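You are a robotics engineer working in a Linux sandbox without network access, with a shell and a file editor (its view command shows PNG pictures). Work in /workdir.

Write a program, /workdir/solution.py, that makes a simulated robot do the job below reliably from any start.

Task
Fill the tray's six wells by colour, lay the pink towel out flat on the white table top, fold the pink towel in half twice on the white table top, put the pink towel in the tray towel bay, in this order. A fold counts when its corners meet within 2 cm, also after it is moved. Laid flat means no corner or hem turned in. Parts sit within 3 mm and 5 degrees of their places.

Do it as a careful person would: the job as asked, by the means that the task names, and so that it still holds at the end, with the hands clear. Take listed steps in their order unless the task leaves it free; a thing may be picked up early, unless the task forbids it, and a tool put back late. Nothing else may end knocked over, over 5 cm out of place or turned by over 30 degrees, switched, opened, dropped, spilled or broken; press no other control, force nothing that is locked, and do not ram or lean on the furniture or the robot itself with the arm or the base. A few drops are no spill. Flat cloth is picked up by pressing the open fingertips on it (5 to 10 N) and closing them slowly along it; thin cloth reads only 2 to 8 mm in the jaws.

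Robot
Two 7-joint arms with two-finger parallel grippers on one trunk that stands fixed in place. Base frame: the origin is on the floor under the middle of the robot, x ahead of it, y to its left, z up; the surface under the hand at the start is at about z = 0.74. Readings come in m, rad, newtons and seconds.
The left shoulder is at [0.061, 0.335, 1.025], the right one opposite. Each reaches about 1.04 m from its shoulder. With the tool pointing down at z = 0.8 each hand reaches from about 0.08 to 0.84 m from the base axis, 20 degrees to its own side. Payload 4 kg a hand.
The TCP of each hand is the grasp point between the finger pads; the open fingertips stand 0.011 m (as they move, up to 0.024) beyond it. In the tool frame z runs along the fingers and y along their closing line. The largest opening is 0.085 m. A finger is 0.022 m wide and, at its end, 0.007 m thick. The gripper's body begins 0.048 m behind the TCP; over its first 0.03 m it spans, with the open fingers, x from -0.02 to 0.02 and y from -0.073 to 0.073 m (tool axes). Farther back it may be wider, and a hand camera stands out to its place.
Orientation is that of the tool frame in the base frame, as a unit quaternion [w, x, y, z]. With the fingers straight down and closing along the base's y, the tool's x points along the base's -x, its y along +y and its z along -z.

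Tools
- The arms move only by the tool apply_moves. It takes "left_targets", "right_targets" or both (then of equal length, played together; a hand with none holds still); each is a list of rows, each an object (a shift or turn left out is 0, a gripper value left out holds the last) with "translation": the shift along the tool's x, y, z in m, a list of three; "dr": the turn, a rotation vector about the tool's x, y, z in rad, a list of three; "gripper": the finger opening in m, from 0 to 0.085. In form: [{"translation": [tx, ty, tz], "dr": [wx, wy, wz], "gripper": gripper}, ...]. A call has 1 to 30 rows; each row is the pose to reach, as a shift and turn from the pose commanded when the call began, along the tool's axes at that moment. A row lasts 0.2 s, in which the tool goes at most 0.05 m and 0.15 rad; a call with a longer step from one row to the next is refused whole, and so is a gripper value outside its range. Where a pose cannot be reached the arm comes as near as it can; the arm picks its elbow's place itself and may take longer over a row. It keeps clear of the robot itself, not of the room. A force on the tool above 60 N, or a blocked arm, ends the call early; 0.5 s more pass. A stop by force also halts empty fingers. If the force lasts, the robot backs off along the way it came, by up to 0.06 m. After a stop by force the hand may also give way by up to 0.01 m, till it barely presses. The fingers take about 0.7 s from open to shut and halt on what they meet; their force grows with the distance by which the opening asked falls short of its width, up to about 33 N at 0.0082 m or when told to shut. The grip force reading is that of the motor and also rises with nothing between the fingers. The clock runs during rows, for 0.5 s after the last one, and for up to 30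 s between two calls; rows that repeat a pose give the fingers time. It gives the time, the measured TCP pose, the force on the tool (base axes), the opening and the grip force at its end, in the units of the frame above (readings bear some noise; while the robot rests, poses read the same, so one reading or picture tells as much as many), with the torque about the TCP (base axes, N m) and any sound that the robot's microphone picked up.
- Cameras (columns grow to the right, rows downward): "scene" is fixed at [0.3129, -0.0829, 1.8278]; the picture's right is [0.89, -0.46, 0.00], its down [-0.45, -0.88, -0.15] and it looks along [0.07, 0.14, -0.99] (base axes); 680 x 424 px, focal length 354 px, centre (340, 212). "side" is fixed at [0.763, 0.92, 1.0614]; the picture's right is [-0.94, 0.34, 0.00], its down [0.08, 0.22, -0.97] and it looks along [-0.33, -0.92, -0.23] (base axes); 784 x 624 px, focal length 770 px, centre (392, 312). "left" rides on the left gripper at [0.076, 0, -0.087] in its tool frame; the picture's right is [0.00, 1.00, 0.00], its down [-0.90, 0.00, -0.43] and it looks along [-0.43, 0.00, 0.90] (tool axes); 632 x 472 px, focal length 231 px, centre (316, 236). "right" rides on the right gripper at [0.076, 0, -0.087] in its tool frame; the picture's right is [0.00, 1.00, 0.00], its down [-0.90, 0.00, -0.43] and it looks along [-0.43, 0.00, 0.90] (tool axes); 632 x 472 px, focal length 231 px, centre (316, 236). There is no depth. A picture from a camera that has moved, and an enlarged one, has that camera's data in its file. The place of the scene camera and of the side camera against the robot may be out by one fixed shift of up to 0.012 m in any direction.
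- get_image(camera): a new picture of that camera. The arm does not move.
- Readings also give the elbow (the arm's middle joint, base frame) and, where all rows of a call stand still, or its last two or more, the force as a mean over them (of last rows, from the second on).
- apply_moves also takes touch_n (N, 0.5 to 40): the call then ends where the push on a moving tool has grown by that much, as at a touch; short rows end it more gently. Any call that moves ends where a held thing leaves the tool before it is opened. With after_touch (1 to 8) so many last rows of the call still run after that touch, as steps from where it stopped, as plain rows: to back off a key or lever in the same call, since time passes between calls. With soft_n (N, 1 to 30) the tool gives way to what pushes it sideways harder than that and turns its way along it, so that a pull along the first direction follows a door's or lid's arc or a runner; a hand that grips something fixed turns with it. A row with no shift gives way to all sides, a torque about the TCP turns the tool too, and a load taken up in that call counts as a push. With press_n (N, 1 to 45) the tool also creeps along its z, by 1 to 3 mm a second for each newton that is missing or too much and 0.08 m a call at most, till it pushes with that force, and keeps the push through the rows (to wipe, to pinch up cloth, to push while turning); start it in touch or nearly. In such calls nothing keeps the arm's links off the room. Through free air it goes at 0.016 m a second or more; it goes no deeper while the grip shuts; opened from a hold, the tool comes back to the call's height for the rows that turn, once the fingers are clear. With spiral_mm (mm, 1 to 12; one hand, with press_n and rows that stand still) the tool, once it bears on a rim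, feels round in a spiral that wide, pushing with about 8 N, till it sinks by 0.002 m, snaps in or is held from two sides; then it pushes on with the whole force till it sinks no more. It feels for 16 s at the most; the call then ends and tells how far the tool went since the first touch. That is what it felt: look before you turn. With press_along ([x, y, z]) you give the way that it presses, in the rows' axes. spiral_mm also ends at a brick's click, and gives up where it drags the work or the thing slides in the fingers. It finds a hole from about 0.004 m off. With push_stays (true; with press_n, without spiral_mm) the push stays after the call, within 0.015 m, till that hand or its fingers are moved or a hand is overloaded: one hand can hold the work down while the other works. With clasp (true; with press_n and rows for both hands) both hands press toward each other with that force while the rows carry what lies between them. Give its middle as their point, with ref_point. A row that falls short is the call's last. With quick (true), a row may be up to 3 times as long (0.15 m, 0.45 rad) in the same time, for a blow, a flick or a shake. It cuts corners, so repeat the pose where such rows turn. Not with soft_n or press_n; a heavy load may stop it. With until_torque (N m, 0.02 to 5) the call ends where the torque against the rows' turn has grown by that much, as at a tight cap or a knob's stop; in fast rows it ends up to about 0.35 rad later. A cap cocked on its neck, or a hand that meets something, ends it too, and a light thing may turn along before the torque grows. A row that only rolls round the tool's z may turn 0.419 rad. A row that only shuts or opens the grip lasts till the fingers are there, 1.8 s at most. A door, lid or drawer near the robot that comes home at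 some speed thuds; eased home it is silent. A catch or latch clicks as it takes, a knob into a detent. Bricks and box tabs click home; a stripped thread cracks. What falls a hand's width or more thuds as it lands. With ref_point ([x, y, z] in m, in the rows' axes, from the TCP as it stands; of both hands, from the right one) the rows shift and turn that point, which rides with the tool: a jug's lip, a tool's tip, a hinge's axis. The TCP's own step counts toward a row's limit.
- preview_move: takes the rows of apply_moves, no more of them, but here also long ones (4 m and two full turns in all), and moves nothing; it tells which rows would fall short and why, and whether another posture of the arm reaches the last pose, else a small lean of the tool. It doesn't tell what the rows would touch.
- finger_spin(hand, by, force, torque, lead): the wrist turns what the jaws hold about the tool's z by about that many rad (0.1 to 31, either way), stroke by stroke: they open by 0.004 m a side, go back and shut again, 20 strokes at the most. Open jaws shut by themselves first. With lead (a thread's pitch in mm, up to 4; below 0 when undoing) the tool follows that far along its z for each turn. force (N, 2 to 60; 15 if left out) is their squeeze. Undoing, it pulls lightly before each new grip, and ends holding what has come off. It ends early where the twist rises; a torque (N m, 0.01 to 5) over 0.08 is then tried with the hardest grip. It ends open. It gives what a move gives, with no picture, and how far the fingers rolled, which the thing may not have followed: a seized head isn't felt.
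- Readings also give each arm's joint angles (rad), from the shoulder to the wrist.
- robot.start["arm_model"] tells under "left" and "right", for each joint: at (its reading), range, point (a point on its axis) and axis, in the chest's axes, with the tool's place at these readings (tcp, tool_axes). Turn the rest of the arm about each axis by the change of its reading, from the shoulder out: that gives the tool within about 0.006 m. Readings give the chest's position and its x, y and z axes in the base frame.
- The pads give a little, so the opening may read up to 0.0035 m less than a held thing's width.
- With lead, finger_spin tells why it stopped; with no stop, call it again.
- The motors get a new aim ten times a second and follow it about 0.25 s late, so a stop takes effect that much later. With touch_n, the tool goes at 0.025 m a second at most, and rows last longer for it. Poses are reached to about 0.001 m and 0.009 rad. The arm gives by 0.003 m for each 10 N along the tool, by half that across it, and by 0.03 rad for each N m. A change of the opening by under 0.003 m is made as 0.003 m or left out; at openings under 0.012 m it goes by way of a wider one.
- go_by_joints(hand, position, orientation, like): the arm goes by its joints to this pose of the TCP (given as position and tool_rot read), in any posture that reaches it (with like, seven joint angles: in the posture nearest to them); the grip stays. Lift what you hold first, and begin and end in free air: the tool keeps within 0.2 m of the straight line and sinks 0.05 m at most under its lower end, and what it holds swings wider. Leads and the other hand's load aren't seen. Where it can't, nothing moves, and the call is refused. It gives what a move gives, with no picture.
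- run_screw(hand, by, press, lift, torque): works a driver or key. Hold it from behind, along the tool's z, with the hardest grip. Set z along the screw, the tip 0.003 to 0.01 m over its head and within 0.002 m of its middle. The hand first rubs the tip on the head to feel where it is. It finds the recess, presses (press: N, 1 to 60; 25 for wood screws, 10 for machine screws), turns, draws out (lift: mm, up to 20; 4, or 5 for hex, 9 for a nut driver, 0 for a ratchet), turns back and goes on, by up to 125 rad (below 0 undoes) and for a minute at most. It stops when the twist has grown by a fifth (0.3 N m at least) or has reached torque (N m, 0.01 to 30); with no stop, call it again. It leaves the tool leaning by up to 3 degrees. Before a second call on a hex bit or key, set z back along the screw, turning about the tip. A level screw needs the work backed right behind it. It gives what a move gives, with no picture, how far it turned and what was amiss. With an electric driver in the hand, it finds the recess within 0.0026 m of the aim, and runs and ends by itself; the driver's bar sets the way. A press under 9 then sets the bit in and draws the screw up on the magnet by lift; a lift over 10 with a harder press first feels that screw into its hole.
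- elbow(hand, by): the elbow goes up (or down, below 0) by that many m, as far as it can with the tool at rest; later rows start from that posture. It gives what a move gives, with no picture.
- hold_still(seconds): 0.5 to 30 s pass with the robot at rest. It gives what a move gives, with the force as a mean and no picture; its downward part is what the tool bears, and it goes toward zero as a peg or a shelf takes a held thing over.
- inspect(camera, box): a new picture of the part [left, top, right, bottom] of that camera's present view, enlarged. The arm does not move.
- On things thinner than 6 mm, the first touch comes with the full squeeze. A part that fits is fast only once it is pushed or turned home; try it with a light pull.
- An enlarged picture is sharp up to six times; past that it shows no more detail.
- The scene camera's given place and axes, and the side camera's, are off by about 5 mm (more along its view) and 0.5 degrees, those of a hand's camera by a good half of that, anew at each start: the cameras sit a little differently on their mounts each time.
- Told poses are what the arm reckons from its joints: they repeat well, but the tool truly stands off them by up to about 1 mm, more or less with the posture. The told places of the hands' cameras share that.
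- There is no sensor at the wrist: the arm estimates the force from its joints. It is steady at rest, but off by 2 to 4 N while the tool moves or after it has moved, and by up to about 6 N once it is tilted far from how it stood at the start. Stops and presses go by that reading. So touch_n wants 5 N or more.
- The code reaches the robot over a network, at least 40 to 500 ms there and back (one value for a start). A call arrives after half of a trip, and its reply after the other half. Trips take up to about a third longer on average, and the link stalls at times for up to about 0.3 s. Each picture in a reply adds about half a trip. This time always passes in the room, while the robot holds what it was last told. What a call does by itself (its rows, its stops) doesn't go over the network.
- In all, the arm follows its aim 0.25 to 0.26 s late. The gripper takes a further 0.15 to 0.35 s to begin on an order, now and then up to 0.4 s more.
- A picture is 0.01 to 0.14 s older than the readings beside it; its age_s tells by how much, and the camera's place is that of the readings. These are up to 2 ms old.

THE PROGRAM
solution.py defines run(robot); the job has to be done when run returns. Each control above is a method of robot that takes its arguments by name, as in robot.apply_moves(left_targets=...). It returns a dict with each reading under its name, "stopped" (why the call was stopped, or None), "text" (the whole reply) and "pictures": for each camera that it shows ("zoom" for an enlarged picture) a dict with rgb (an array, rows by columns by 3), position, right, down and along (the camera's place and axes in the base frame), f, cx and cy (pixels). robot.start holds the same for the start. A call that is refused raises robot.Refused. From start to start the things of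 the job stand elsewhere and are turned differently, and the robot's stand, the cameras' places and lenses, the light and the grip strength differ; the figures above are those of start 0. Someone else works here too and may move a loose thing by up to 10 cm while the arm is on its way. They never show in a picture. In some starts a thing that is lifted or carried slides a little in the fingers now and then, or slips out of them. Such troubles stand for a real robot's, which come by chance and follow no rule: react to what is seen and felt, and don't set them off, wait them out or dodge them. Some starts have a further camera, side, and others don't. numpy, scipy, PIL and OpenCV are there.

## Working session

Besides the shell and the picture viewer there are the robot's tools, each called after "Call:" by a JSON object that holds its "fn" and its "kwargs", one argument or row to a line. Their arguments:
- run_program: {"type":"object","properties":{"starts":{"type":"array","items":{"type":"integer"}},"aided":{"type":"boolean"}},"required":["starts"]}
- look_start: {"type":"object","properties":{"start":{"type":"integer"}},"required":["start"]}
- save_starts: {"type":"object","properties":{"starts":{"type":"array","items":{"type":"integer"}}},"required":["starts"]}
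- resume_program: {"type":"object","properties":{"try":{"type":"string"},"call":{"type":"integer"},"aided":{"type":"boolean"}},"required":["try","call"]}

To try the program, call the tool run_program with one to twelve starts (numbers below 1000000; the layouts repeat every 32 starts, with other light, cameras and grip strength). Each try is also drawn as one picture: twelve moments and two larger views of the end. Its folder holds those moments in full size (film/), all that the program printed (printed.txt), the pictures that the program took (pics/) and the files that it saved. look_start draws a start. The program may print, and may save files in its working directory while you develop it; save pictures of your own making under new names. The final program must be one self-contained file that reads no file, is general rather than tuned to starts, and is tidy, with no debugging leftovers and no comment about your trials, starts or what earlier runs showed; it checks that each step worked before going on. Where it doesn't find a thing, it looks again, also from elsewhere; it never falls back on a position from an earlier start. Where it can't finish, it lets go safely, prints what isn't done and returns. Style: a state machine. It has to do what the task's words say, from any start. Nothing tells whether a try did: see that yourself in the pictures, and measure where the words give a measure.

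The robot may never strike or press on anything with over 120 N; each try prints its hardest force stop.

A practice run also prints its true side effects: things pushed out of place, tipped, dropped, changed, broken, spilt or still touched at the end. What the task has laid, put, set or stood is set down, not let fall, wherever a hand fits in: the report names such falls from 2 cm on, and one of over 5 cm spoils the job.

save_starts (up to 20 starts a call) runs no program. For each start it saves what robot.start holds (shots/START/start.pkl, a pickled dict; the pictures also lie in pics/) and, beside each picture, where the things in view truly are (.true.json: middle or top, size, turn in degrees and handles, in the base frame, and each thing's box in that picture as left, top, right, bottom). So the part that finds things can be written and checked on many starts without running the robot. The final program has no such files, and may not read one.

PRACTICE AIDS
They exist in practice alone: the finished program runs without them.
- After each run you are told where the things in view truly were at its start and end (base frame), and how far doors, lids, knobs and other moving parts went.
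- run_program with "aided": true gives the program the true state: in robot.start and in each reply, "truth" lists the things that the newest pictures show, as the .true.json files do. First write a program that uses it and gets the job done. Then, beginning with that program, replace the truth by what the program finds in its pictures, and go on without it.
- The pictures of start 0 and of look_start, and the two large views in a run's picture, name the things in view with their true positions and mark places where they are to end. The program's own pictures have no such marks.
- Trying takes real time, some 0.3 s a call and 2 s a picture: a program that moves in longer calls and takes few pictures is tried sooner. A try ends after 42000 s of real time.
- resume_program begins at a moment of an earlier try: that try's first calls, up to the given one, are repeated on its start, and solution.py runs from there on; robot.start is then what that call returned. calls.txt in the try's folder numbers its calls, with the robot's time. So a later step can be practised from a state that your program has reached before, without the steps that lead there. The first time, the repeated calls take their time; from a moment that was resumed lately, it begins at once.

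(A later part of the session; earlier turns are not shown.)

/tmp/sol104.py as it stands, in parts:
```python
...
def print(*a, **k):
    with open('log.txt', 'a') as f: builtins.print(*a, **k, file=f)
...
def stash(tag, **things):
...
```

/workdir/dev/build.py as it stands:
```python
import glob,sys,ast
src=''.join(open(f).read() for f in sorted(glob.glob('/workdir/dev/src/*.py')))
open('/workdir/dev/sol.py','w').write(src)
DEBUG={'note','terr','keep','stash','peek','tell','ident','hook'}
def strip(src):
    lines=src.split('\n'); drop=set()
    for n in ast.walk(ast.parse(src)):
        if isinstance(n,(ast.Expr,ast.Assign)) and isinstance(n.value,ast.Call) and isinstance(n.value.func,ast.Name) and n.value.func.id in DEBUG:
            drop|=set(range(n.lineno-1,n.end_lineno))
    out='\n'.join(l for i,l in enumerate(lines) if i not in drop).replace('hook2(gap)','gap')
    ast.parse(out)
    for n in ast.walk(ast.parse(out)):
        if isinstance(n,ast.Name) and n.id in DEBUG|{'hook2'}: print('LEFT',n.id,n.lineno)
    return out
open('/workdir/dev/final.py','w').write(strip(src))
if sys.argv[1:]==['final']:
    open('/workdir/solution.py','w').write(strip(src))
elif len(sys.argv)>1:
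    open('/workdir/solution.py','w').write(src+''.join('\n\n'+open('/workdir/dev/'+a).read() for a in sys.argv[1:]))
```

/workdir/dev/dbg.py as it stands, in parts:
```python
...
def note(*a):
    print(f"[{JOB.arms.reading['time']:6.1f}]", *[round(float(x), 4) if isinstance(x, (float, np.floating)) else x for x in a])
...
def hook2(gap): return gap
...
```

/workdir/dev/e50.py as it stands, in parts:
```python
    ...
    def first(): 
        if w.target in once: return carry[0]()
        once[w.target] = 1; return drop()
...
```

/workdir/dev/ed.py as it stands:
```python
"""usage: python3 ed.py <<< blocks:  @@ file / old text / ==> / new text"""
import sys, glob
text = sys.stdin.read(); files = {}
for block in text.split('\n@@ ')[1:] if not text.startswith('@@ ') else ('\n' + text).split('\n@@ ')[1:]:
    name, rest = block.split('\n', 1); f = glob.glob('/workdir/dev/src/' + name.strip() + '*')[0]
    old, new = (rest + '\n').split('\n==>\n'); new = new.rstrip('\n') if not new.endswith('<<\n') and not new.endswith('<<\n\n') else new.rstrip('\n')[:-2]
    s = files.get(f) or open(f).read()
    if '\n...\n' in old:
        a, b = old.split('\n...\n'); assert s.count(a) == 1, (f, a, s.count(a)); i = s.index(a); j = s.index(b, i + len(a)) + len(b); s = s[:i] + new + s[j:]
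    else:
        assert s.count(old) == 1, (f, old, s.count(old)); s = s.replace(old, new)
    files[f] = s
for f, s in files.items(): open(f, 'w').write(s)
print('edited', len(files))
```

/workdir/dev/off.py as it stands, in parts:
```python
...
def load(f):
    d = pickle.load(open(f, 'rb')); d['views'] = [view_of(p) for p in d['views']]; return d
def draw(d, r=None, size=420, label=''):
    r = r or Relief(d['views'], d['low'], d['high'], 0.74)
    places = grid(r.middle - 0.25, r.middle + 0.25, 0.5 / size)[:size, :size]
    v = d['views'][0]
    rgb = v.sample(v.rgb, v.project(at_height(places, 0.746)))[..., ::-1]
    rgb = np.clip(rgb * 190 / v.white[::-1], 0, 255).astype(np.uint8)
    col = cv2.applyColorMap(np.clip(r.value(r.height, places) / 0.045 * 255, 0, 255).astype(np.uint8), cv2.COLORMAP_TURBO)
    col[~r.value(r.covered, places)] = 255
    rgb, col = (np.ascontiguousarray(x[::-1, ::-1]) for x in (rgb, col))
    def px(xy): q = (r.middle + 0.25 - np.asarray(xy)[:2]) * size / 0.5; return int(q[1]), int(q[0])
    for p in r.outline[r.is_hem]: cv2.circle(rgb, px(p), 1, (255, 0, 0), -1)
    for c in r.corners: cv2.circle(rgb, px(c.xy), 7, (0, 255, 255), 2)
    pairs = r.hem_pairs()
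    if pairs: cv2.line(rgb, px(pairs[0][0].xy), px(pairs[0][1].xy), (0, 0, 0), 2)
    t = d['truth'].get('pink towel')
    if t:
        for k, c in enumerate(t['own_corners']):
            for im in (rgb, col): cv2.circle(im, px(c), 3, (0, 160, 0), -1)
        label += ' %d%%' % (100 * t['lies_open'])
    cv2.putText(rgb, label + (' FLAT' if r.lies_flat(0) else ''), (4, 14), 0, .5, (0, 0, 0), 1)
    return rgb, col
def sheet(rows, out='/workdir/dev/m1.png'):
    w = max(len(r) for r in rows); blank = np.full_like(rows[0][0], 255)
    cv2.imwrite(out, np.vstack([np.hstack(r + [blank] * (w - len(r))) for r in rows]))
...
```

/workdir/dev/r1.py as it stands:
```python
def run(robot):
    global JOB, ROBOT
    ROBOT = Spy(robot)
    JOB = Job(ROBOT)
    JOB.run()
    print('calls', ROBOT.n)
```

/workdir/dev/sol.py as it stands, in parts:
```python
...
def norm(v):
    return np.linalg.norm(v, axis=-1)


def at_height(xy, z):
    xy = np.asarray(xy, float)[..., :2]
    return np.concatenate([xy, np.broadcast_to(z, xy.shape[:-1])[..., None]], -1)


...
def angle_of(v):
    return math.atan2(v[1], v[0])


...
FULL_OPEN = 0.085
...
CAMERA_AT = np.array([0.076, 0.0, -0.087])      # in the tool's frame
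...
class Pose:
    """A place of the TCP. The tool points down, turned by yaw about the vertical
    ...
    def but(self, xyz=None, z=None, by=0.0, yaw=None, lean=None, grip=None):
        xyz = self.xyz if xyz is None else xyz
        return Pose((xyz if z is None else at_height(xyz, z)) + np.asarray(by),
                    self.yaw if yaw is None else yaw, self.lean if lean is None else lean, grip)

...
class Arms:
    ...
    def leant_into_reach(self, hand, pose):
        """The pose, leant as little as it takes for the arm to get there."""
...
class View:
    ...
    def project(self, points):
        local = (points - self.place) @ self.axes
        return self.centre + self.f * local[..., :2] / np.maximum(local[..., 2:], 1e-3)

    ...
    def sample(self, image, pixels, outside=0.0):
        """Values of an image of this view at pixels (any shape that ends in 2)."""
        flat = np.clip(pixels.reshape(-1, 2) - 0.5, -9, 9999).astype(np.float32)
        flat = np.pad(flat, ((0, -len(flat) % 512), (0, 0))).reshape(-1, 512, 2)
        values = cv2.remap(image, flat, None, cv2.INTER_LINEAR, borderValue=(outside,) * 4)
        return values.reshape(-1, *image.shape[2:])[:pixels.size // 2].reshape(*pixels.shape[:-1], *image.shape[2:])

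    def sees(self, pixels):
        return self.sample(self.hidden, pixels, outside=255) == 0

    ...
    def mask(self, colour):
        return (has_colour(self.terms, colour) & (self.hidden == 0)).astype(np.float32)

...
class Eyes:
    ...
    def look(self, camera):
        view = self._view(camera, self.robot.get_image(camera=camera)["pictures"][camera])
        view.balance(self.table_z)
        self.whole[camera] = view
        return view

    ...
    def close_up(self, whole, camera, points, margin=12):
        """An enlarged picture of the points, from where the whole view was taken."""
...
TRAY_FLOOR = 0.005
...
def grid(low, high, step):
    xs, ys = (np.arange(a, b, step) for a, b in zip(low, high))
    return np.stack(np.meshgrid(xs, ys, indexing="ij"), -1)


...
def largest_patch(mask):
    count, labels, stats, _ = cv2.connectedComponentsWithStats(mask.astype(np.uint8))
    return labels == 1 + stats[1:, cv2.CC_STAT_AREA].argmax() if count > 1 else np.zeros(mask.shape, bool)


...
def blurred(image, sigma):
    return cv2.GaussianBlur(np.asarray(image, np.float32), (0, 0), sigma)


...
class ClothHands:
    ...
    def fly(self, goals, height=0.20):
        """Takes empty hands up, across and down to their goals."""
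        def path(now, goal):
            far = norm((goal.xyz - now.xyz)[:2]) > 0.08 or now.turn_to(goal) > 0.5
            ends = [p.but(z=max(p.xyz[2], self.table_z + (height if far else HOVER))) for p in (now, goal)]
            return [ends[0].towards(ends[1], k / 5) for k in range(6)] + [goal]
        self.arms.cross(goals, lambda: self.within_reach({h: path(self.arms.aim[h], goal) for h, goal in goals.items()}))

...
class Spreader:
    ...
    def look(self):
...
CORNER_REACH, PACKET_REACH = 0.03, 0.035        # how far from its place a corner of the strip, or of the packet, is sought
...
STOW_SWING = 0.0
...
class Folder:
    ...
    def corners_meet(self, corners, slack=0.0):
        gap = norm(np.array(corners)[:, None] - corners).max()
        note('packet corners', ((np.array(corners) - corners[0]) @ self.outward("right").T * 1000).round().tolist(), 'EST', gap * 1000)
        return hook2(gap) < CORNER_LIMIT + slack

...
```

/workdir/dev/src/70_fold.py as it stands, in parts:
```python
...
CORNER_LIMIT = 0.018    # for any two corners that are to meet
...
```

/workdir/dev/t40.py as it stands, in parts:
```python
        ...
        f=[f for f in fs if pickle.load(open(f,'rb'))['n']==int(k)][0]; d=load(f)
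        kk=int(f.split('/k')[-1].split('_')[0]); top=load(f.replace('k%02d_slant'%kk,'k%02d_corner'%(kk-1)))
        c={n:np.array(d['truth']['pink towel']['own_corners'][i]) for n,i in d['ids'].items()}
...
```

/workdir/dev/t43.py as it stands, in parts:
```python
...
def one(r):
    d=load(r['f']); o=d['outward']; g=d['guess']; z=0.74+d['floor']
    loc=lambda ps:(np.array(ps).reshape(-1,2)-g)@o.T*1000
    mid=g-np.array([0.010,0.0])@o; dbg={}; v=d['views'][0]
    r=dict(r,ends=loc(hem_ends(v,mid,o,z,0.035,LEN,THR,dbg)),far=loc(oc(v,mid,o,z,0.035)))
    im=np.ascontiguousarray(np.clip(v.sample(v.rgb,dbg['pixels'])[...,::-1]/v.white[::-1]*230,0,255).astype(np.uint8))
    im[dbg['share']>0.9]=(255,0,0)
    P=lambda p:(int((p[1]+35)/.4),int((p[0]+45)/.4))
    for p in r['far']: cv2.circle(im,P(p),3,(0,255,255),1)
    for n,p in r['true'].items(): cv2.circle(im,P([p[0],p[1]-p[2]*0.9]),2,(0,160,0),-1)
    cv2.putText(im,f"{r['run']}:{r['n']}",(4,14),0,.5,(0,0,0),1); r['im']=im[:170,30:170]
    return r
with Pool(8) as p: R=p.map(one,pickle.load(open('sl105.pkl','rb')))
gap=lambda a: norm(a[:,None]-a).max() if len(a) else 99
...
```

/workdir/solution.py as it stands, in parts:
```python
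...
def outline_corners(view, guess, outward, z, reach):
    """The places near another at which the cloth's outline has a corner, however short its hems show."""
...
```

```bash
cd /workdir/dev; python3 ed.py <<'EOF'
@@ 50
def layer_corners(view, guess, outward, z, reach):
...
        shares = []
==>
def hem_edges(view, pixels, cloth, axis, squarely=False):
    """How clearly a hem ends at each of a grid of pixels, going outward along one of its axes.
    Seen from above, a hem ends in the shadow that it casts on what lies under it."""
    cloth = blurred(cloth, 1)
    slopes = np.gradient(blurred(view.sample(np.log(view.rgb.sum(-1) + 6), pixels), 1) + cloth)
    seen = cv2.erode(view.sees(pixels).astype(np.uint8), np.ones((9, 9)))
    drop = np.maximum(-slopes[axis], 0) * (np.roll(cloth, 2, axis) > 0.5) * seen
    crest = drop >= np.max([np.roll(drop, 1, axis), np.roll(drop, -1, axis), squarely * np.abs(slopes[1 - axis])], 0)
    return (np.clip(drop / 0.014 - 0.6, 0, 1) * crest).astype(np.float32)


def hem_ends(view, guess, outward, z, reach):
    """The places near another at which the layers end, in a view from outside the second of their hems.
    The cloth is told by a redness that stays the same in the yellow light from the tray."""
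    offsets, length = grid((-reach,) * 2, (reach,) * 2, 0.0004), 8
    pixels = view.project(at_height(guess + offsets @ outward, z))
    pink = view.sample(view.mask("pink"), pixels) > 0.5
    if not pink.any():
        return []
    redness = np.log(blurred(view.sample(view.rgb, pixels), 1.5) / view.white + 0.01) @ [1.0, -1.41, 0.41]
    cloth = (redness > 0.8 * np.median(redness[pink])).astype(np.uint8)
    cloth = largest_patch(cv2.morphologyEx(cloth, cv2.MORPH_OPEN, np.ones((5, 5))))
    edge = cv2.dilate(hem_edges(view, pixels, cloth, 0, squarely=True), np.ones((3, 1)))
    ends = cv2.blur(edge, (length, 1), anchor=(length - 1, 0), borderType=cv2.BORDER_CONSTANT) > 0.9
    count, labels = cv2.connectedComponents(cv2.dilate(ends.astype(np.uint8), np.ones((3, 9))))
    lines = [offsets[ends & (labels == k)] for k in range(1, count)]
    return [guess + line[line[:, 1].argmax()] @ outward for line in lines]


def layer_corners(view, guess, outward, z, reach):
    """The corners of the cloth's layers near a place, that of the uppermost layer first. Their hems
    face the two ways in outward. Only the hems of the uppermost layer run on uncovered."""
    cell, length, farther = 0.0004, 32, 36
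    offsets = grid((-reach - (length + farther) * cell,) * 2, (reach,) * 2, cell)
    pixels = view.project(at_height(guess + offsets @ outward, z))
    cloth = view.sample(view.mask("pink"), pixels)
    hems, run_on = [], []
    for axis in (0, 1):
        edge = cv2.dilate(hem_edges(view, pixels, cloth, axis), np.ones((3, 3)))
        shares = []
@@ 70
SKEW = 0.0085
==>
SKEW = 0.0095
@@ 70
# The packet is taken near its open corner, with the outer finger a gap outside the hems.
STACK_GAP, STACK_SIDE_INSET, STACK_OPENING, STACK_LEAN, STACK_FORCE = 0.009, 0.062, 0.073, 0.24, 16.0
==>
# The packet is taken by its short hems, inside the long ones, with the outer finger a gap outside it.
STACK_GAP, STACK_SIDE_INSET, STACK_OPENING, STACK_LEAN, STACK_FORCE = 0.009, 0.064, 0.073, 0.24, 16.0
@@ 70
        (0.076, 0.052, 0.9), (0.060, 0.032, 0.7), (0.050, 0.022, 0.3))
...
STOW_MIDDLE = (0.071, 0.006)
==>
        (0.076, 0.052, 0.9), (0.060, 0.036, 0.7), (0.050, 0.031, 0.3))
STOW_MIDDLE = (0.073, 0.009)    # where its middle then lands: along the way, and beside it
@@ 70
    def slant_view(self, hand, corner, hem, floor):
...
        return self.eyes.close_up(self.eyes.look(hand), hand, at_height(box, z), margin=0)
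==>
    def covered_corners(self, hand, seen, floor):
        """The corners that show from outside the long hems, under those seen from above. The view is
        slant, so that a high corner seems further in than it is."""
        outward, z, corner = self.outward("right"), self.table_z + floor, np.mean(seen, 0)
        pose = Pose(at_height(corner + SLANT_OUT * self.to_far, z + SLANT_UP), self.arms.aim[hand].yaw)
        self.cloth.fly({hand: self.arms.leant_into_reach(hand, pose.but(by=-pose.rot @ CAMERA_AT, grip=FULL_OPEN))}, height=0.11)
        box = corner + np.array(list(itertools.product((-0.055, 0.03), repeat=2))) @ outward
        view = self.eyes.close_up(self.eyes.look(hand), hand, at_height(box, z), margin=0)
        stash('slant', views=[view], guess=corner, outward=outward, floor=floor, seen=seen, n=0)
        known = np.array(seen) @ outward.T
        low, high = [-np.inf, known[:, 1].min()], [known[:, 0].max(), np.inf]
        return [np.clip(outward @ xy, low, high) @ outward
                for xy in hem_ends(view, corner + 0.01 * self.to_left, outward, z, PACKET_REACH)]
@@ 70
 - angle_of(self.to_left), 0) + STOW_SWING
==>
 - angle_of(self.to_left), 0)
@@ 70
        if not self.corners_meet(seen, slack=0.0005):
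==>
        if not self.corners_meet(seen + self.covered_corners("left", seen, TRAY_FLOOR), slack=0.0007):
@@ 70
SLANT_OUT, SLANT_UP = 0.135, 0.16  
==>
SLANT_OUT, SLANT_UP = 0.135, 0.163 
EOF
python3 build.py; cat > t44.py <<'EOF'
from off import *
from multiprocessing import Pool
def one(f):
    d=load(f); o=d['outward']; seen=d['seen']
    t=np.array(d['truth']['pink towel']['own_corners'])[:,:2]; gap=lambda a: norm(np.array(a)[:,None]-a).max()*1000
    kk=int(f.split('/k')[-1].split('_')[0]); top=load(f.replace('k%02d_slant'%kk,'k%02d_corner'%(kk-1)))
    again=layer_corners(top['views'][0],top['guess'],o,0.74+d['floor']+0.018,PACKET_REACH)
    same=len(again)==len(top['found']) and all(norm(a-b)<0.001 for a,b in zip(again,top['found']))
    if not seen: return f,gap(t),99,same
    corner=np.mean(seen,0); known=np.array(seen)@o.T
    low, high = [-np.inf, known[:, 1].min()], [known[:, 0].max(), np.inf]
    e=[np.clip(o @ xy, low, high) @ o for xy in hem_ends(d['views'][0], corner - 0.01 * o[0], o, 0.74+d['floor'], PACKET_REACH)]
    return f,gap(t),gap(seen+e),same
with Pool(8) as p: R=p.map(one,sorted(glob.glob(f'../runs/{sys.argv[1]}_*/k*_slant.pkl')))
print('same',sum(r[3] for r in R),len(R))
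print(' '.join('%.1f/%.1f'%(r[2],r[1]) for r in sorted(R,key=lambda r:r[2]) if r[2]<22 or r[1]<19))
EOF
python3 t44.py 105; cat > t45.py <<'EOF'
from off import *
R=[r for r in pickle.load(open('sl105.pkl','rb')) if r['n'] in (1,7) or r['floor']]
size=200; ims=[]
for r in R:
    d=load(r['f']); v=d['views'][2]
    off=grid((-0.05,-0.195),(0.03,-0.115),0.08/size)[:size,:size]
    im=np.ascontiguousarray(np.clip(v.sample(v.rgb,v.project(at_height(d['guess']+off@d['outward'],0.748)))[...,::-1]/v.white[::-1]*230,0,255).astype(np.uint8))
    cv2.putText(im,f"{r['run']}:{r['n']}",(4,194),0,.5,(0,0,0),1); ims.append(im)
sheet([ims[k:k+8] for k in range(0,len(ims),8)])
EOF
python3 t45.py
```

```text
edited 2
same 116 116
5.1/19.0 5.1/23.8 6.8/16.5 7.4/21.2 9.3/12.4 10.0/9.4 13.0/13.0 13.3/15.7 13.4/12.4 13.9/12.5 14.3/15.3 14.5/14.8 14.9/13.6 15.0/15.0 15.1/16.2 15.5/15.8 15.6/15.0 15.6/16.0 16.1/17.7 16.5/17.5 16.8/15.8 16.9/16.0 17.0/17.1 17.0/16.5 17.1/16.3 17.2/16.8 17.3/15.8 17.9/17.5 18.4/19.3 18.4/19.4 18.5/19.7 18.8/24.7 19.1/18.8 19.4/17.7 19.6/20.9 19.8/20.6 19.9/19.4 20.5/20.2 20.7/21.5 20.9/20.2 20.9/19.6 21.0/20.8 21.0/18.7 21.4/21.9 21.8/21.5 21.9/21.8 99.0/9.4 99.0/9.5 99.0/14.1 99.0/12.2 99.0/16.5
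```

View /workdir/dev/m1.png

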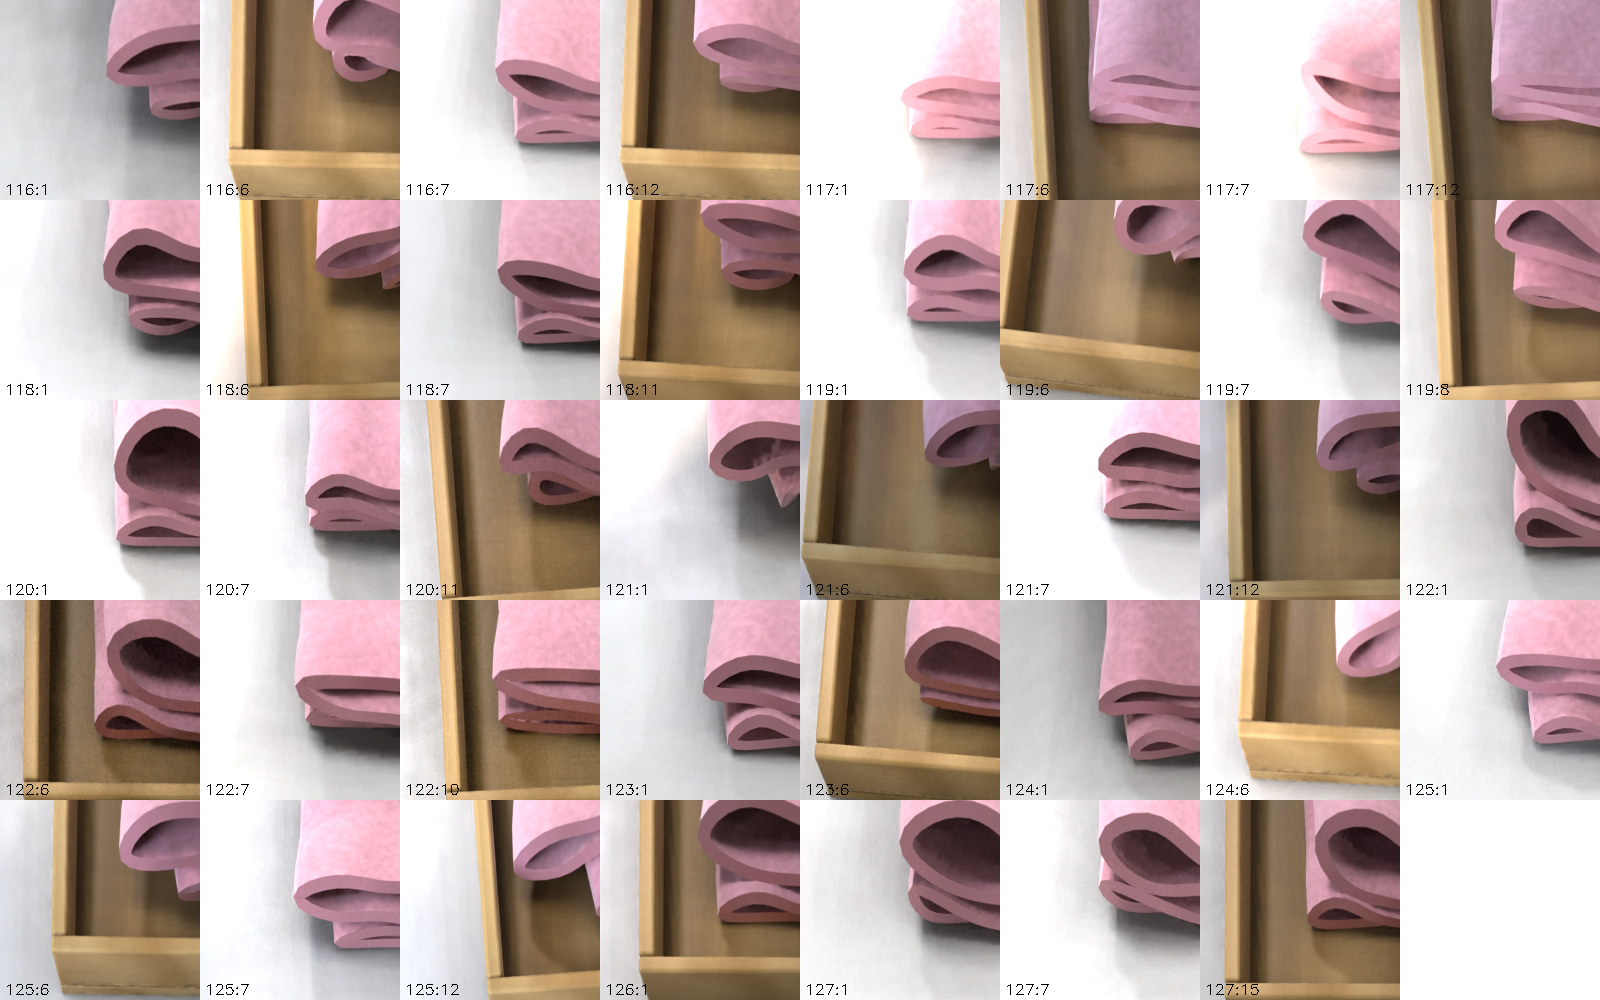

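```bash
cd /workdir/runs; for d in 105_*; do awk '/EST/{e=$NF} /^T [0-9]+ F/{printf "%.1f/%s  ", e, $8}' $d/log.txt; done; echo; cat 105_*/log.txt | grep -E "^[a-z ]+: " | sort | uniq -c | sort -rn; for d in 105_*; do echo $d $(grep -E "== (find room|take out|set cameras|stow|check bay)" $d/log.txt | sed -E 's/\[ *([0-9]+)\.[0-9]\] == (..)[a-z]* ?(.)?.*/\2\1/'); done; cd ../dev; sed -n '/^class Spreader/,$p' src/60_spread.py
```

```text
12.9/13  14.8/16  14.8/14  17.9/16  16.5/15  18.9/18  13.3/12  16.1/15  15.6/14  16.0/15  14.3/12  14.9/14  16.4/15  21.4/19  16.0/14  15.1/15  14.0/20  17.6/19  15.6/15  14.6/15  22.7/22  
      7 spread by two: a move was stopped: stopped in row 3 (right hand): the held thing left the tool; the commanded pose is now the measured one
      4 compare corners: the first fold's corners do not meet
      3 stow: spoiled
      3 spread by one: a move was stopped: stopped in row 3 (right hand): the held thing left the tool; the commanded pose is now the measured one
      2 grasp: the green part is no longer where it was
      2 check second fold: the second fold has gone wrong
      1 spread by two: a move was stopped: stopped in row 3 (left hand): the held thing left the tool; the commanded pose is now the measured one
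      1 spread by two: a move was stopped: stopped in row 18 (right hand): the held thing left the tool; the commanded pose is now the measured one
      1 spread by two: a move was stopped: stopped in row 13 (right hand): the held thing left the tool; the commanded pose is now the measured one
      1 spread by two: a move was stopped: stopped in row 11 (right hand): the held thing left the tool; the commanded pose is now the measured one
      1 spread by two: a move was stopped: stopped in row 10 (right hand): the held thing left the tool; the commanded pose is now the measured one
      1 spread by one: the right hand has no hold on the towel
      1 spread by one: a move was stopped: stopped in row 21 (left hand): the held thing left the tool; the commanded pose is now the measured one
      1 spread by one: a move was stopped: stopped in row 19 (left hand): the held thing left the tool; the commanded pose is now the measured one
      1 spread by one: a move was stopped: stopped in row 16 (left hand): the held thing left the tool; the commanded pose is now the measured one
      1 spread by one: a move was stopped: stopped in row 13 (left hand): the held thing left the tool; the commanded pose is now the measured one
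      1 check wells: the purple part does not sit in its well
105_start116 fi192 se632 st835 fi1113 ta1123 se1320 st1531
105_start117 fi209 se382 se713 st855 fi1114 ta1123 se1405 st1590
105_start118 fi333 se461 st627 fi944 ta956 se1336 se1582 st1810
105_start119 fi240 se504 st673 fi987 ta1000 se1759 st1954
105_start120 fi213 se569 st761 se1422 st1611
105_start121 fi233 se428 st648 fi999 ta1013 se1386 st1577
105_start122 fi179 se519 se834 st1050 fi1319 ta1329 se1653 st1860
105_start123 fi192 se751 se1136 st1407
105_start124 fi203 se1359 st1573
105_start125 fi171 se422 st567 fi824 ta833 se1098 st1244 fi1505 ta1514
105_start126 fi206 se794 se1098 se1779 st2023
105_start127 fi169 se317 st457 se1095 st1239 se1683 st1829
class Spreader:
    """The states that open the towel out. It is lifted by the best hem in sight and drawn
    down onto the table, which bares more of its hems, until it is held by two corners."""

    def __init__(self, cloth, wells):
        self.cloth, self.arms, self.wells = cloth, cloth.arms, wells
        self.table_z = cloth.table_z
        self.relief = None
        self.plan = None
        self.missed = []            # places where a pinch has failed since the towel last moved
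        self.wood = None            # places round the towel at which wooden things stand
        self.almost_flat = 0        # how many times in a row it has been seen like that
        self.chance = np.random.default_rng(0)

    def find_room(self):
        """Chooses where the towel is to lie: within both hands' reach, beside the tray, and no nearer
        to the table's edge than that."""
        x, y = self.wells.tray.top[:2] + [0.075, -TRAY_HALF[1] - 0.045 - TOWEL_SIDE / 2]
        self.cloth.place = np.array([max(x, BEST_WORK_PLACE[0]), min(y, BEST_WORK_PLACE[1])])
        return "look at towel"

    def look(self):
        relief = self.relief = self.cloth.relief()
        in_place = norm(relief.middle - self.cloth.place) < 0.07
        note('relief', relief.middle, 'area', relief.area, 'corners', len(relief.corners))
        self.almost_flat = self.almost_flat + 1 if relief.area > ALMOST_FLAT else 0
        if in_place and relief.lies_flat(slack=0.005 * (self.almost_flat > 6)):
            self.almost_flat = 0
            return "set cameras"
        if self.wells.tray.in_bay(relief.middle):
            return "take out"
        places = grid(relief.middle - 0.3, relief.middle + 0.3, 0.006).reshape(-1, 2)
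        self.wood = places[plan_map(relief.views, "wood", places, self.table_z + TRAY_HEIGHT) > 0.7]
        pairs = [pair for pair in relief.hem_pairs() if all(map(self.usable, pair))][:40:3]
        if self.almost_flat > 2:    # a stubborn corner has to be in a hand, so the hems take turns
            hems = relief.whole_hems()
            pairs = [pair for pair in (2 * hems)[self.almost_flat % 4:][:4] if all(map(self.usable, pair))] + pairs
        if self.cloth.top_hem:
            pairs, self.cloth.top_hem = [self.cloth.top_hem], None
        if norm(relief.middle - self.cloth.place) < 0.2:
            for pair in pairs:
                self.plan = self.plan_for_two(*pair)
                if self.plan:
                    return "spread by two"
        return "spread by one"

    def usable(self, spot):
        return (all(norm(spot.xy - xy) > 0.03 for xy in self.missed) and not self.wells.tray.covers(spot.xy, 0.04)
                and (norm(self.wood - spot.xy) < 0.04).sum() < 3)

    def take(self, poses):
        try:
            self.cloth.pinch(poses)
        except Setback:
            self.missed += [pose.xyz[:2] + 0.02 * pose.rot[:2, 2] for h, pose in poses.items()
                            if not EMPTY_JAWS < self.arms.width(h) < 0.03]
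            raise
        self.missed = []

    def plan_for_two(self, a, b):
        """The poses that pinch a hem at two spots and those that set it down, or None."""
        plans = []
        for spots, trail in (({"left": a, "right": b}, FORWARD), ({"left": b, "right": a}, -FORWARD)):
            across = spots["left"].xy - spots["right"].xy
            if unit(across)[1] < -0.5:
                continue
            middle = self.cloth.place - (TOWEL_SIDE / 2 - 0.02) * trail
            span = max(norm(across), TAUT_HEM * (a.at_corner and b.at_corner and a.height == LAYER))
            spare = max(0.0, TOWEL_SIDE - 2 * CORNER_INSET - span) / 2
            middle = middle + [0, spare * (spots["left"].at_corner - spots["right"].at_corner)]
            ends = {h: Spot(middle + [0, side * span / 2], trail) for h, side in SIDES.items()}
            for flips in itertools.product((0, math.pi), repeat=2):
                yaws = {h: nearest_turn(closing_yaw(spots[h].inward) + flip, self.arms.middle_yaw(h, spots[h].xy))
                        for h, flip in zip(HANDS, flips)}
                end_yaws = {h: yaws[h] + nearest_turn(angle_of(trail) - angle_of(spots[h].inward), 0) for h in HANDS}
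                cost, take = self.cloth.side_by_side(spots, yaws, self.table_z + a.height)
                if take:
                    end_cost, put = self.cloth.side_by_side(ends, end_yaws, self.table_z + 2 * LAYER)
                    twist = sum((end_yaws[h] - self.arms.middle_yaw(h, ends[h].xy)) ** 2 for h in HANDS)
                    if put:
                        plans.append((cost + 0.5 * end_cost + 0.03 * twist, take, put, trail, a.at_corner and b.at_corner))
        return min(plans, key=lambda plan: plan[0])[1:] if plans else None

    def by_two(self):
        cloth, arms = self.cloth, self.arms
        take, put, trail, whole_hem = self.plan
        note('two', {h: (p.xyz, round(p.yaw, 2), p.lean) for h, p in take.items()}, trail, whole_hem)
        self.take(take)
        hang = TOWEL_SIDE + (0.02 if whole_hem else 0.08)
        put = {h: pose.but(by=-pose.rot[:, 2] * (tip_length(0.005) - tip_length(PINCH_OPENING))) for h, pose in put.items()}

        def over(back, up):
            return {h: pose.but(by=at_height(back * trail, up)) for h, pose in put.items()}
        raised = {h: arms.aim[h].but(by=UP * 0.10) for h in HANDS}
        arms.go(cloth.within_reach(together([raised, *turning(raised, over(0.30, hang))])), rest=2)
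        cloth.check_hold(HANDS)
        peek('hang')
        arms.go(cloth.within_reach(together(
            [over(0.29, 0.30), *(over(s - 0.02, s) for s in (0.25, 0.19, 0.13, 0.07)), over(-0.006, 0.025), put])), speed=0.2)
        cloth.let_go(HANDS)
        cloth.towel_at = cloth.place
        return "look at towel"

    def lone_spots(self):
        """Spots for one hand: flat corners, then flat hems, then the outline's far ends."""
        relief = self.relief
        spots = [(0.1 + 0.1 * spot.at_corner, spot) for spot, _ in relief.hem_spots()]
        spots += [(0.0, Spot(xy + 0.016 * inward, inward)) for xy, inward in zip(relief.outline[::8], relief.inward[::8])]
        return [spot for _, spot in sorted(
            spots, key=lambda s: -s[0] - norm(s[1].xy - relief.middle) - 0.03 * self.chance.random())]

    def by_one(self):
        cloth, arms = self.cloth, self.arms
        for spot in filter(self.usable, self.lone_spots()):
            jaws = spot.xy + np.outer(np.linspace(0, 0.024, 9), spot.inward)
            z = self.table_z + max(LAYER, np.median(self.relief.value(self.relief.height, jaws)))
            options = [(cost + 0.1 * abs(yaw - arms.middle_yaw(h, spot.xy)), h, pose) for h in HANDS
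                       for yaw in [nearest_turn(closing_yaw(spot.inward), arms.middle_yaw(h, spot.xy), math.pi)]
                       for cost, pose in cloth.leanings(h, spot, yaw, z)]
            if options:
                break
        else:
            self.missed = []
            raise Setback("the towel is out of reach")
        _, hand, take = min(options, key=lambda option: option[0])
        note('one', hand, take.xyz, take.lean, spot.at_corner)
        other = HANDS[hand == "left"]
        cloth.fly({other: cloth.aside(other)})
        self.take({hand: take})
        ends = [(cloth.place - 0.17 * trail, trail) for trail in heading(np.radians([-35, 35, 145, 215]))]
        xy, trail = min(ends, key=lambda end: abs(take.yaw + nearest_turn(angle_of(end[1]) - angle_of(spot.inward), 0)
                                                  - arms.middle_yaw(hand, end[0]))
                        + 3 * norm(end[0] - arms.shoulder[hand][:2]))
        yaw = take.yaw + nearest_turn(angle_of(trail) - angle_of(spot.inward), 0)
        put = tips_at(xy, self.table_z + 2 * LAYER, yaw)

        def over(back, up):
            return put.but(by=at_height(back * trail, up))
        start = arms.aim[hand]
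        lifted = [start.but(by=at_height(0.25 * up * unit(cloth.place - spot.xy) * [0, 1], up)) for up in (0.1, 0.2, 0.3, 0.42)]
        arms.go(cloth.within_reach({hand: lifted + [lifted[-1].towards(over(0.36, 0.44), k / 4) for k in range(1, 5)]}), rest=2)
        cloth.check_hold([hand])
        peek('hang')
        arms.go(cloth.within_reach({hand: [over(0.35, 0.39), *(over(s - 0.02, s) for s in (0.31, 0.25, 0.19, 0.13, 0.07)),
                                           over(-0.006, 0.025), put]}), speed=0.2)
        cloth.let_go([hand])
        cloth.towel_at = cloth.place
        return "look at towel"

    def take_out(self):
        """Takes a towel that has to be folded anew out of the bay."""
        cloth, arms, relief = self.cloth, self.arms, self.relief
        places = relief.low + CELL * np.argwhere(relief.covered)
        places = places[self.wells.tray.in_bay(places, -0.05)]
        if not len(places):
            return "spread by one"
        xy = places[norm(places - relief.oblong()[0][0]).argmin()]
        yaw = nearest_turn(closing_yaw(self.wells.tray.rot[:2, 1]), arms.middle_yaw("left", xy), math.pi)
        cloth.fly({"right": cloth.aside("right")})
        z = self.table_z + max(TRAY_FLOOR + LAYER, relief.value(relief.height, xy))
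        cloth.pinch({"left": arms.leant_into_reach("left", tips_at(xy, z, yaw, opening=PINCH_OPENING))})
        away = at_height(unit(cloth.place - xy), 0.0)
        arms.go(cloth.within_reach({"left": [arms.aim["left"].but(by=UP * up + 0.3 * up * away) for up in (0.1, 0.2, 0.32)]}))
        return "put down"

    def put_down(self):
        """After a setback: lowers whatever is still held onto the table and lets go."""
        arms, cloth = self.arms, self.cloth
        held = [h for h in HANDS if arms.opening[h] == 0]
        if held:
            middle = np.mean([arms.aim[h].xyz for h in held], 0)
            if middle[2] > self.table_z + 0.08 and any(arms.width(h) >= EMPTY_JAWS for h in held):
                shift = cloth.place - middle[:2]
                arms.move(cloth.within_reach({h: [arms.aim[h].but(by=at_height(shift, 0.0)), arms.aim[h].but(
                    z=self.table_z + 0.05, by=at_height(shift - 0.1 * FORWARD, 0.0))] for h in held}), speed=0.2)
                cloth.towel_at = cloth.place
            cloth.let_go(held)
        return "look at towel"
```

```bash
cd /workdir/dev; python3 ed.py <<'EOF'
@@ 70
        return found + outline_corners(view, guess, outward, z, PACKET_REACH + 0.005) if len(found) > 1 else []
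==>
        if len(found) < 2:
            return []
        found += outline_corners(view, guess, outward, z, PACKET_REACH + 0.005)
        covered = self.covered_corners(hand, found, floor)
        return found + covered if covered else []
@@ 70
        """The corners that show at the packet's open end: the top layer's, and those that stand out under it.
        The next layer's always does; where it doesn't, one of the two is turned back, and there are none."""
==>
        """The corners that show at the packet's open end, the top layer's first. The next layer's always
        stands out under it; where it doesn't, one of the two is turned back, and there are none."""
@@ 70
    def corners_meet(self, corners, slack=0.0):
...
        return hook2(gap) < CORNER_LIMIT + slack
==>
    def corners_meet(self, corners):
        """Corners that seem closer together than the fan allows are not all of them. The limit
        leaves room for the cameras' error, and a little less of it after each refusal."""
        gap = norm(np.array(corners)[:, None] - corners).max()
        note('packet corners', ((np.array(corners) - corners[0]) @ self.outward("right").T * 1000).round().tolist(), 'EST', gap * 1000)
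        meet = 0.008 < gap < CORNER_LIMIT + 0.00015 * min(self.refusals, 8)
        self.refusals += not meet
        return meet
@@ 70
        self.layings = self.end_pinches = self.thin_holds = 0
==>
        self.layings = self.end_pinches = self.thin_holds = self.refusals = 0
@@ 70
        if not self.corners_meet(seen + self.covered_corners("left", seen, TRAY_FLOOR), slack=0.0007):
==>
        if not self.corners_meet(seen):
@@ 90
TIME_LIMIT = 9000.0
==>
TIME_LIMIT = 10000.0
REFOLDING_TIME = 1200.0     # with less than this left, the towel stays in the bay as it is
@@ 90
self.arms.reading["time"] > TIME_LIMIT:
==>
self.arms.reading["time"] > TIME_LIMIT - REFOLDING_TIME * (state == "take out"):
EOF
python3 build.py dbg.py r1.py; cd ..; python3 -c "import solution; print(solution.TIME_LIMIT, solution.STOW_MIDDLE)"; python3 dev/undef.py solution.py | grep -v "unused local"; sed -n '/def packet_corners/,/def sight_tray/p' dev/src/70_fold.py; grep -n "CAMERA_AT" dev/src/*
```

```text
edited 2
10000.0 (0.073, 0.009)
unused globals ['USE_TRUTH', 'hook2', 'revive', 'run', 'time', 'under_look']
unused methods []
unread attrs set()
    def packet_corners(self, hand, guess, floor=0.0):
        """The corners that show at the packet's open end, the top layer's first. The next layer's always
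        stands out under it; where it doesn't, one of the two is turned back, and there are none."""
        other, outward, z = HANDS[hand == "left"], self.outward("right"), self.table_z + floor + 3 * LAYER
        self.cloth.fly({other: self.cloth.aside(other)})
        pose = self.at_corner("right", guess, 0.0, 0.082 + floor, hand=hand, side_inset=0.070)
        self.cloth.fly({hand: pose.but(grip=PINCH_OPENING)})
        view = self.corner_view(hand, guess, z, PACKET_REACH)
        found = layer_corners(view, guess, outward, z, PACKET_REACH)
        found = hook("right", view, guess, outward, 3 + floor / LAYER, PACKET_REACH, found)
        if len(found) < 2:
            return []
        found += outline_corners(view, guess, outward, z, PACKET_REACH + 0.005)
        covered = self.covered_corners(hand, found, floor)
        return found + covered if covered else []

    def covered_corners(self, hand, seen, floor):
        """The corners that show from outside the long hems, under those seen from above. The view is
        slant, so that a high corner seems further in than it is."""
        outward, z, corner = self.outward("right"), self.table_z + floor, np.mean(seen, 0)
        pose = Pose(at_height(corner + SLANT_OUT * self.to_far, z + SLANT_UP), self.arms.aim[hand].yaw)
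        self.cloth.fly({hand: self.arms.leant_into_reach(hand, pose.but(by=-pose.rot @ CAMERA_AT, grip=FULL_OPEN))}, height=0.11)
        box = corner + np.array(list(itertools.product((-0.055, 0.03), repeat=2))) @ outward
        view = self.eyes.close_up(self.eyes.look(hand), hand, at_height(box, z), margin=0)
        stash('slant', views=[view], guess=corner, outward=outward, floor=floor, seen=seen, n=0)
        known = np.array(seen) @ outward.T
        low, high = [-np.inf, known[:, 1].min()], [known[:, 0].max(), np.inf]
        return [np.clip(outward @ xy, low, high) @ outward
                for xy in hem_ends(view, corner + 0.01 * self.to_left, outward, z, PACKET_REACH)]

    def corners_meet(self, corners):
        """Corners that seem closer together than the fan allows are not all of them. The limit
        leaves room for the cameras' error, and a little less of it after each refusal."""
        gap = norm(np.array(corners)[:, None] - corners).max()
        note('packet corners', ((np.array(corners) - corners[0]) @ self.outward("right").T * 1000).round().tolist(), 'EST', gap * 1000)
        meet = 0.008 < gap < CORNER_LIMIT + 0.00015 * min(self.refusals, 8)
        self.refusals += not meet
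        return meet

    def check_second(self):
        """Sees that the towel is a square packet and that its four corners meet. The lower two are known
        from before they were covered."""
        relief = self.cloth.relief()
        neat = self.is_packet(relief) and relief.share_above(7 * LAYER) < 0.025
        seen = self.packet_corners("right", self.stack[:2].mean(0)) if neat else []
        if not seen:
            if self.strokes:
                return "stroke"
            raise Setback("the second fold has gone wrong")
        self.stack = np.vstack([self.stack[:2], seen])
        if not self.corners_meet(self.stack):
            self.mark_top_hem(self.stack[2], self.stack[2] + 0.14 * self.to_left, 4)
            raise Setback("the second fold's corners do not meet")
        return "stow"

    def sight_tray(self):
dev/src/10_motion.py:9:CAMERA_AT = np.array([0.076, 0.0, -0.087])      # in the tool's frame
dev/src/20_vision.py:167:            poses = [pose.but(by=-pose.rot @ (CAMERA_AT + [-0.09 * distance, 0.0, distance])) for pose in poses]
dev/src/70_fold.py:298:        self.cloth.fly({hand: self.arms.leant_into_reach(hand, pose.but(by=-pose.rot @ CAMERA_AT, grip=FULL_OPEN))}, height=0.11)
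```

```bash
cd /workdir/dev; sed -n '1,/^class Arms/p' src/10_motion.py; sed -n '/def leant_into_reach/,/^    def /p' src/10_motion.py; sed -n '/^class Eyes/,$p' src/20_vision.py; python3 - <<'EOF'
import pickle,glob,numpy as np
from scipy.spatial.transform import Rotation as Ro
o=[]
for f in glob.glob('../shots/*/start.pkl'):
    s=pickle.load(open(f,'rb'))
    for h in ('left','right'):
        p=s['pictures'][h]; q=s[h+'_tool_rot']; R=Ro.from_quat(np.roll(q,-1)).as_matrix()
        o.append([p['f'],p['cx'],p['cy'],np.degrees(np.arctan(p['cx']/p['f'])),np.degrees(np.arctan(p['cy']/p['f'])),*((np.array(p['position'])-s[h+'_position'])@R),*(np.array(p['along'])@R)])
o=np.array(o); np.set_printoptions(precision=3,suppress=True,linewidth=200); print(len(o)); print(o.min(0)); print(o.max(0))
EOF
```

```text
# ------------------------------------------------------------------ the arms

TOOL_DOWN = np.diag([-1.0, 1.0, -1.0])
FULL_OPEN = 0.085
ROW_TIME = 0.2
MAX_ROWS = 30
WRIST_TO_TCP = 0.309
CAMERA_AT = np.array([0.076, 0.0, -0.087])      # in the tool's frame
WRIST_RANGE = (0.262, 0.718)      # distance of the wrist from the shoulder
YAW_RANGE = math.radians(135)     # to either side of the last joint's middle
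REST_AT = {"left": (0.45, 0.35), "right": (0.42, -0.48)}
OUT_OF_REACH = "out of reach"


def tip_length(opening):
    """How far the fingertips stand beyond the TCP; they swing on links."""
    return math.sqrt(0.057 ** 2 - (opening / 2 - 0.006) ** 2) - 0.0327


def hand_boxes(opening):
    """The hand as boxes in the tool frame: an array of (low corner, high corner)."""
    gap, tip = opening / 2, tip_length(opening)
    finger = [((-0.011, gap, tip - 0.010), (0.011, gap + 0.008, tip)),
              ((-0.011, gap, tip - 0.036), (0.011, gap + 0.015, tip - 0.010)),
              ((-0.020, gap, -0.05), (0.020, min(gap + 0.042, 0.074), tip - 0.036))]
    mirrored = [((a[0], -b[1], a[2]), (b[0], -a[1], b[2])) for a, b in finger]
    rest = [((-0.022, -0.074, -0.085), (0.022, 0.074, -0.048)),
            ((-0.047, -0.047, -0.300), (0.047, 0.047, -0.075)),
            ((-0.072, -0.018, -0.115), (-0.030, 0.018, -0.072)),
            ((0.040, -0.020, -0.125), (0.105, 0.020, -0.072))]
    return np.array(finger + mirrored + rest)


class Pose:
    """A place of the TCP. The tool points down, turned by yaw about the vertical
    (not wrapped), then leant so that the fingers point along the level vector lean."""

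    def __init__(self, xyz, yaw, lean=(0.0, 0.0), grip=None):
        self.xyz = np.array(xyz, float)
        self.yaw = float(yaw)
        self.lean = np.array(lean, float)
        self.grip = grip

    @classmethod
    def of(cls, xyz, rot, near_yaw):
        z = rot[:, 2]
        lean = unit(z[:2]) * math.atan2(norm(z[:2]), -z[2])
        level = turn_about([lean[1], -lean[0], 0.0]).T @ rot @ TOOL_DOWN
        return cls(xyz, nearest_turn(angle_of(level[:, 0]), near_yaw), lean)

    def rot(self):
        return turn_about([self.lean[1], -self.lean[0], 0.0]) @ turn_about(UP * self.yaw) @ TOOL_DOWN

    def but(self, xyz=None, z=None, by=0.0, yaw=None, lean=None, grip=None):
        xyz = self.xyz if xyz is None else xyz
        return Pose((xyz if z is None else at_height(xyz, z)) + np.asarray(by),
                    self.yaw if yaw is None else yaw, self.lean if lean is None else lean, grip)

    def towards(self, other, share):
        return Pose(self.xyz + share * (other.xyz - self.xyz), self.yaw + share * (other.yaw - self.yaw),
                    self.lean + share * (other.lean - self.lean), other.grip)

    def turn_to(self, other):
        """A bound on the angle through which the tool turns on its way to another pose."""
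        leaning, most = norm(other.lean - self.lean), max(norm(self.lean), norm(other.lean))
        return math.hypot(abs(other.yaw - self.yaw) + leaning * most / 2, leaning)

    def clearance(self, opening, points):
        """The distance of each point from the hand."""
        local = ((points - self.xyz) @ self.rot)[:, None]
        boxes = hand_boxes(opening)
        return norm(np.maximum(np.maximum(boxes[:, 0] - local, local - boxes[:, 1]), 0)).min(1)


class Arms:
    def leant_into_reach(self, hand, pose):
        """The pose, leant as little as it takes for the arm to get there."""
        outward = unit((pose.xyz - self.shoulder[hand])[:2])
        for lean in sorted(np.arange(-0.5, 1.1, 0.04), key=abs):
            leant = pose.but(lean=pose.lean + lean * outward, grip=pose.grip)
            if self.reaches(hand, leant):
                return leant
        return pose

    def move(self, paths, speed=0.24, rest=0, **options):
class Eyes:
    """Takes pictures with the hand cameras and the scene camera."""

    def __init__(self, robot, arms):
        self.robot, self.arms = robot, arms
        self.table_z = TABLE_Z
        self.mount = {h: np.zeros(6) for h in (*HANDS, "scene")}
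        self.whole = {}

    def _view(self, camera, picture):
        view = View(picture, self.whole[camera].white if camera in self.whole else None, self.mount[camera])
        if camera in HANDS:
            view.hide_hand(self.arms.pose(camera), self.arms.width(camera))
        return view

    def look(self, camera):
        view = self._view(camera, self.robot.get_image(camera=camera)["pictures"][camera])
        view.balance(self.table_z)
        self.whole[camera] = view
        return view

    def facing(self, xy, distance, leans=((0.0, 0.0),)):
        """Poses of the left hand that have a place in the middle of what its camera sees past the
        fingers, one for each lean, and leant further all alike if the arm's reach calls for it."""
        outward = unit(xy - self.arms.shoulder["left"][:2])
        yaw = nearest_turn(math.pi, self.arms.middle_yaw("left", xy))
        for extra in sorted(np.arange(-0.4, 0.9, 0.04), key=abs):
            poses = [Pose(at_height(xy, self.table_z), yaw, lean + extra * outward) for lean in leans]
            poses = [pose.but(by=-pose.rot @ (CAMERA_AT + [-0.09 * distance, 0.0, distance])) for pose in poses]
            if all(self.arms.reaches("left", pose) for pose in poses):
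                return poses
        raise Setback("the left hand cannot look there")

    def close_up(self, whole, camera, points, margin=12):
        """An enlarged picture of the points, from where the whole view was taken."""
        pixels = whole.project(np.asarray(points).reshape(-1, 3))
        size = np.array([whole.width, whole.height])
        span = size * np.clip(((np.ptp(pixels, axis=0) + 2 * margin) / size).max(), 1 / 5, 1)
        corner = np.clip((pixels.min(0) + pixels.max(0) - span) / 2, 0, size - span)
        box = [int(v) for v in (*corner, *(corner + span))]
        return self._view(camera, self.robot.inspect(camera=camera, box=box)["pictures"]["zoom"])


def resample(outline, count):
    """Evenly spaced places on a closed polygon: the edge each lies on and how far along it."""
    lengths = norm(np.roll(outline, -1, 0) - outline)
    ends = np.cumsum(lengths)
    at = (np.arange(count) + 0.5) / count * ends[-1]
    edge = np.searchsorted(ends, at)
    return edge, 1 - (ends[edge] - at) / lengths[edge]


def silhouette(view, pieces, covers=(), count=110):
    """Points on the outline of convex pieces, clear of those that only cover them, and the
    outline's normals in the picture."""
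    pixels = [view.project(p).astype(np.float32) for p in (*pieces, *covers)]
    hulls = [cv2.convexHull(p, returnPoints=False)[:, 0] for p in pixels]
    points, normals = [], []
    for k, (piece, flat, hull) in enumerate(zip(pieces, pixels, hulls)):
        edge, share = resample(flat[hull], count // len(pieces))
        a, b = hull[edge], np.roll(hull, -1)[edge]
        point = piece[a] + share[:, None] * (piece[b] - piece[a])
        normal = left_of(unit(flat[b] - flat[a]))
        normal *= np.sign(((flat[a] - flat[hull].mean(0)) * normal).sum(1, keepdims=True))
        free = [all(cv2.pointPolygonTest(pixels[j][hulls[j]], tuple(p), True) < -2
                    for j in range(len(pixels)) if j != k) for p in view.project(point).tolist()]
        points.append(point[free])
        normals.append(normal[free])
    return np.vstack(points), np.vstack(normals)


def fit_outline(views, outline, foot, rot, freedoms, reach):
    """Shifts and turns a rigid thing till its outline lies on the edges of its colours.

    outline(view, foot, rot) lists (colour, points, normals); each of the freedoms is a shift
    and a turn about the foot, as large as the doubt in it; reach is how far off the
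    outline may be at first. Returns the new foot and rot and the share that fits."""
    freedoms = np.asarray(freedoms, float)
    per_metre = np.mean([view.f / norm(foot - view.place) for view in views])
    fine = max(0.6, 0.00025 * per_metre)
    amounts = np.zeros(len(freedoms))
    fitting = 0.0
    for scale in (1.0, 1.0, 0.6, 0.35, 0.2, 0.1, 0.0):
        search = max(3, round(scale * reach * per_metre), round(4 * fine))
        twist = amounts @ freedoms
        origin = foot + twist[:3]
        slopes, offsets, visible = [], [], 0
        outlines = [(view, *piece) for view in views for piece in outline(view, origin, turn_about(twist[3:]) @ rot)]
        for view, colour, points, normals in outlines:
            if len(points):
                pixels = view.project(points)
                offset, found, seen = view.edges(colour, pixels, normals, search)
                moved = points + 0.01 * (freedoms[:, None, :3] + np.cross(freedoms[:, None, 3:], points - origin))
                slopes.append((100 * (view.project(moved) - pixels) * normals).sum(-1).T[found])
                offsets.append(offset[found])
                visible += seen.sum()
        if sum(map(len, offsets)) < 8:
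            return foot, rot, 0.0
        slopes, offsets = np.vstack(slopes), np.concatenate(offsets)
        step = np.zeros(len(freedoms))
        for width in np.geomspace(max(fine, search / 2), max(fine, search / 6), 4):
            weights = 0.25 / width ** 2 / (1 + ((offsets - slopes @ step) / width) ** 2) ** 2
            step = np.linalg.solve((slopes.T * weights) @ slopes + np.eye(len(step)),
                                   (slopes.T * weights) @ offsets - amounts)
        amounts = amounts + step
        fitting = (np.abs(offsets - slopes @ step) < 2.5 * fine).sum() / max(visible, 20)
    twist = amounts @ freedoms
    return foot + twist[:3], turn_about(twist[3:]) @ rot, fitting


def shifts(directions, doubt):
    return [np.r_[np.asarray(d) * doubt, 0, 0, 0] for d in directions]


def turns(axes, doubt, pivot=np.zeros(3)):
    """Freedoms to turn about a pivot, which is given from the foot."""
    return [np.r_[np.cross(pivot, a), a] * doubt for a in axes]


LEVEL = np.eye(3)[:2]

64
[231.2   316.    236.     53.809  45.589   0.075  -0.001  -0.087  -0.433  -0.002   0.902]
[231.2   316.    236.     53.809  45.589   0.078   0.001  -0.087  -0.429   0.002   0.903]
```

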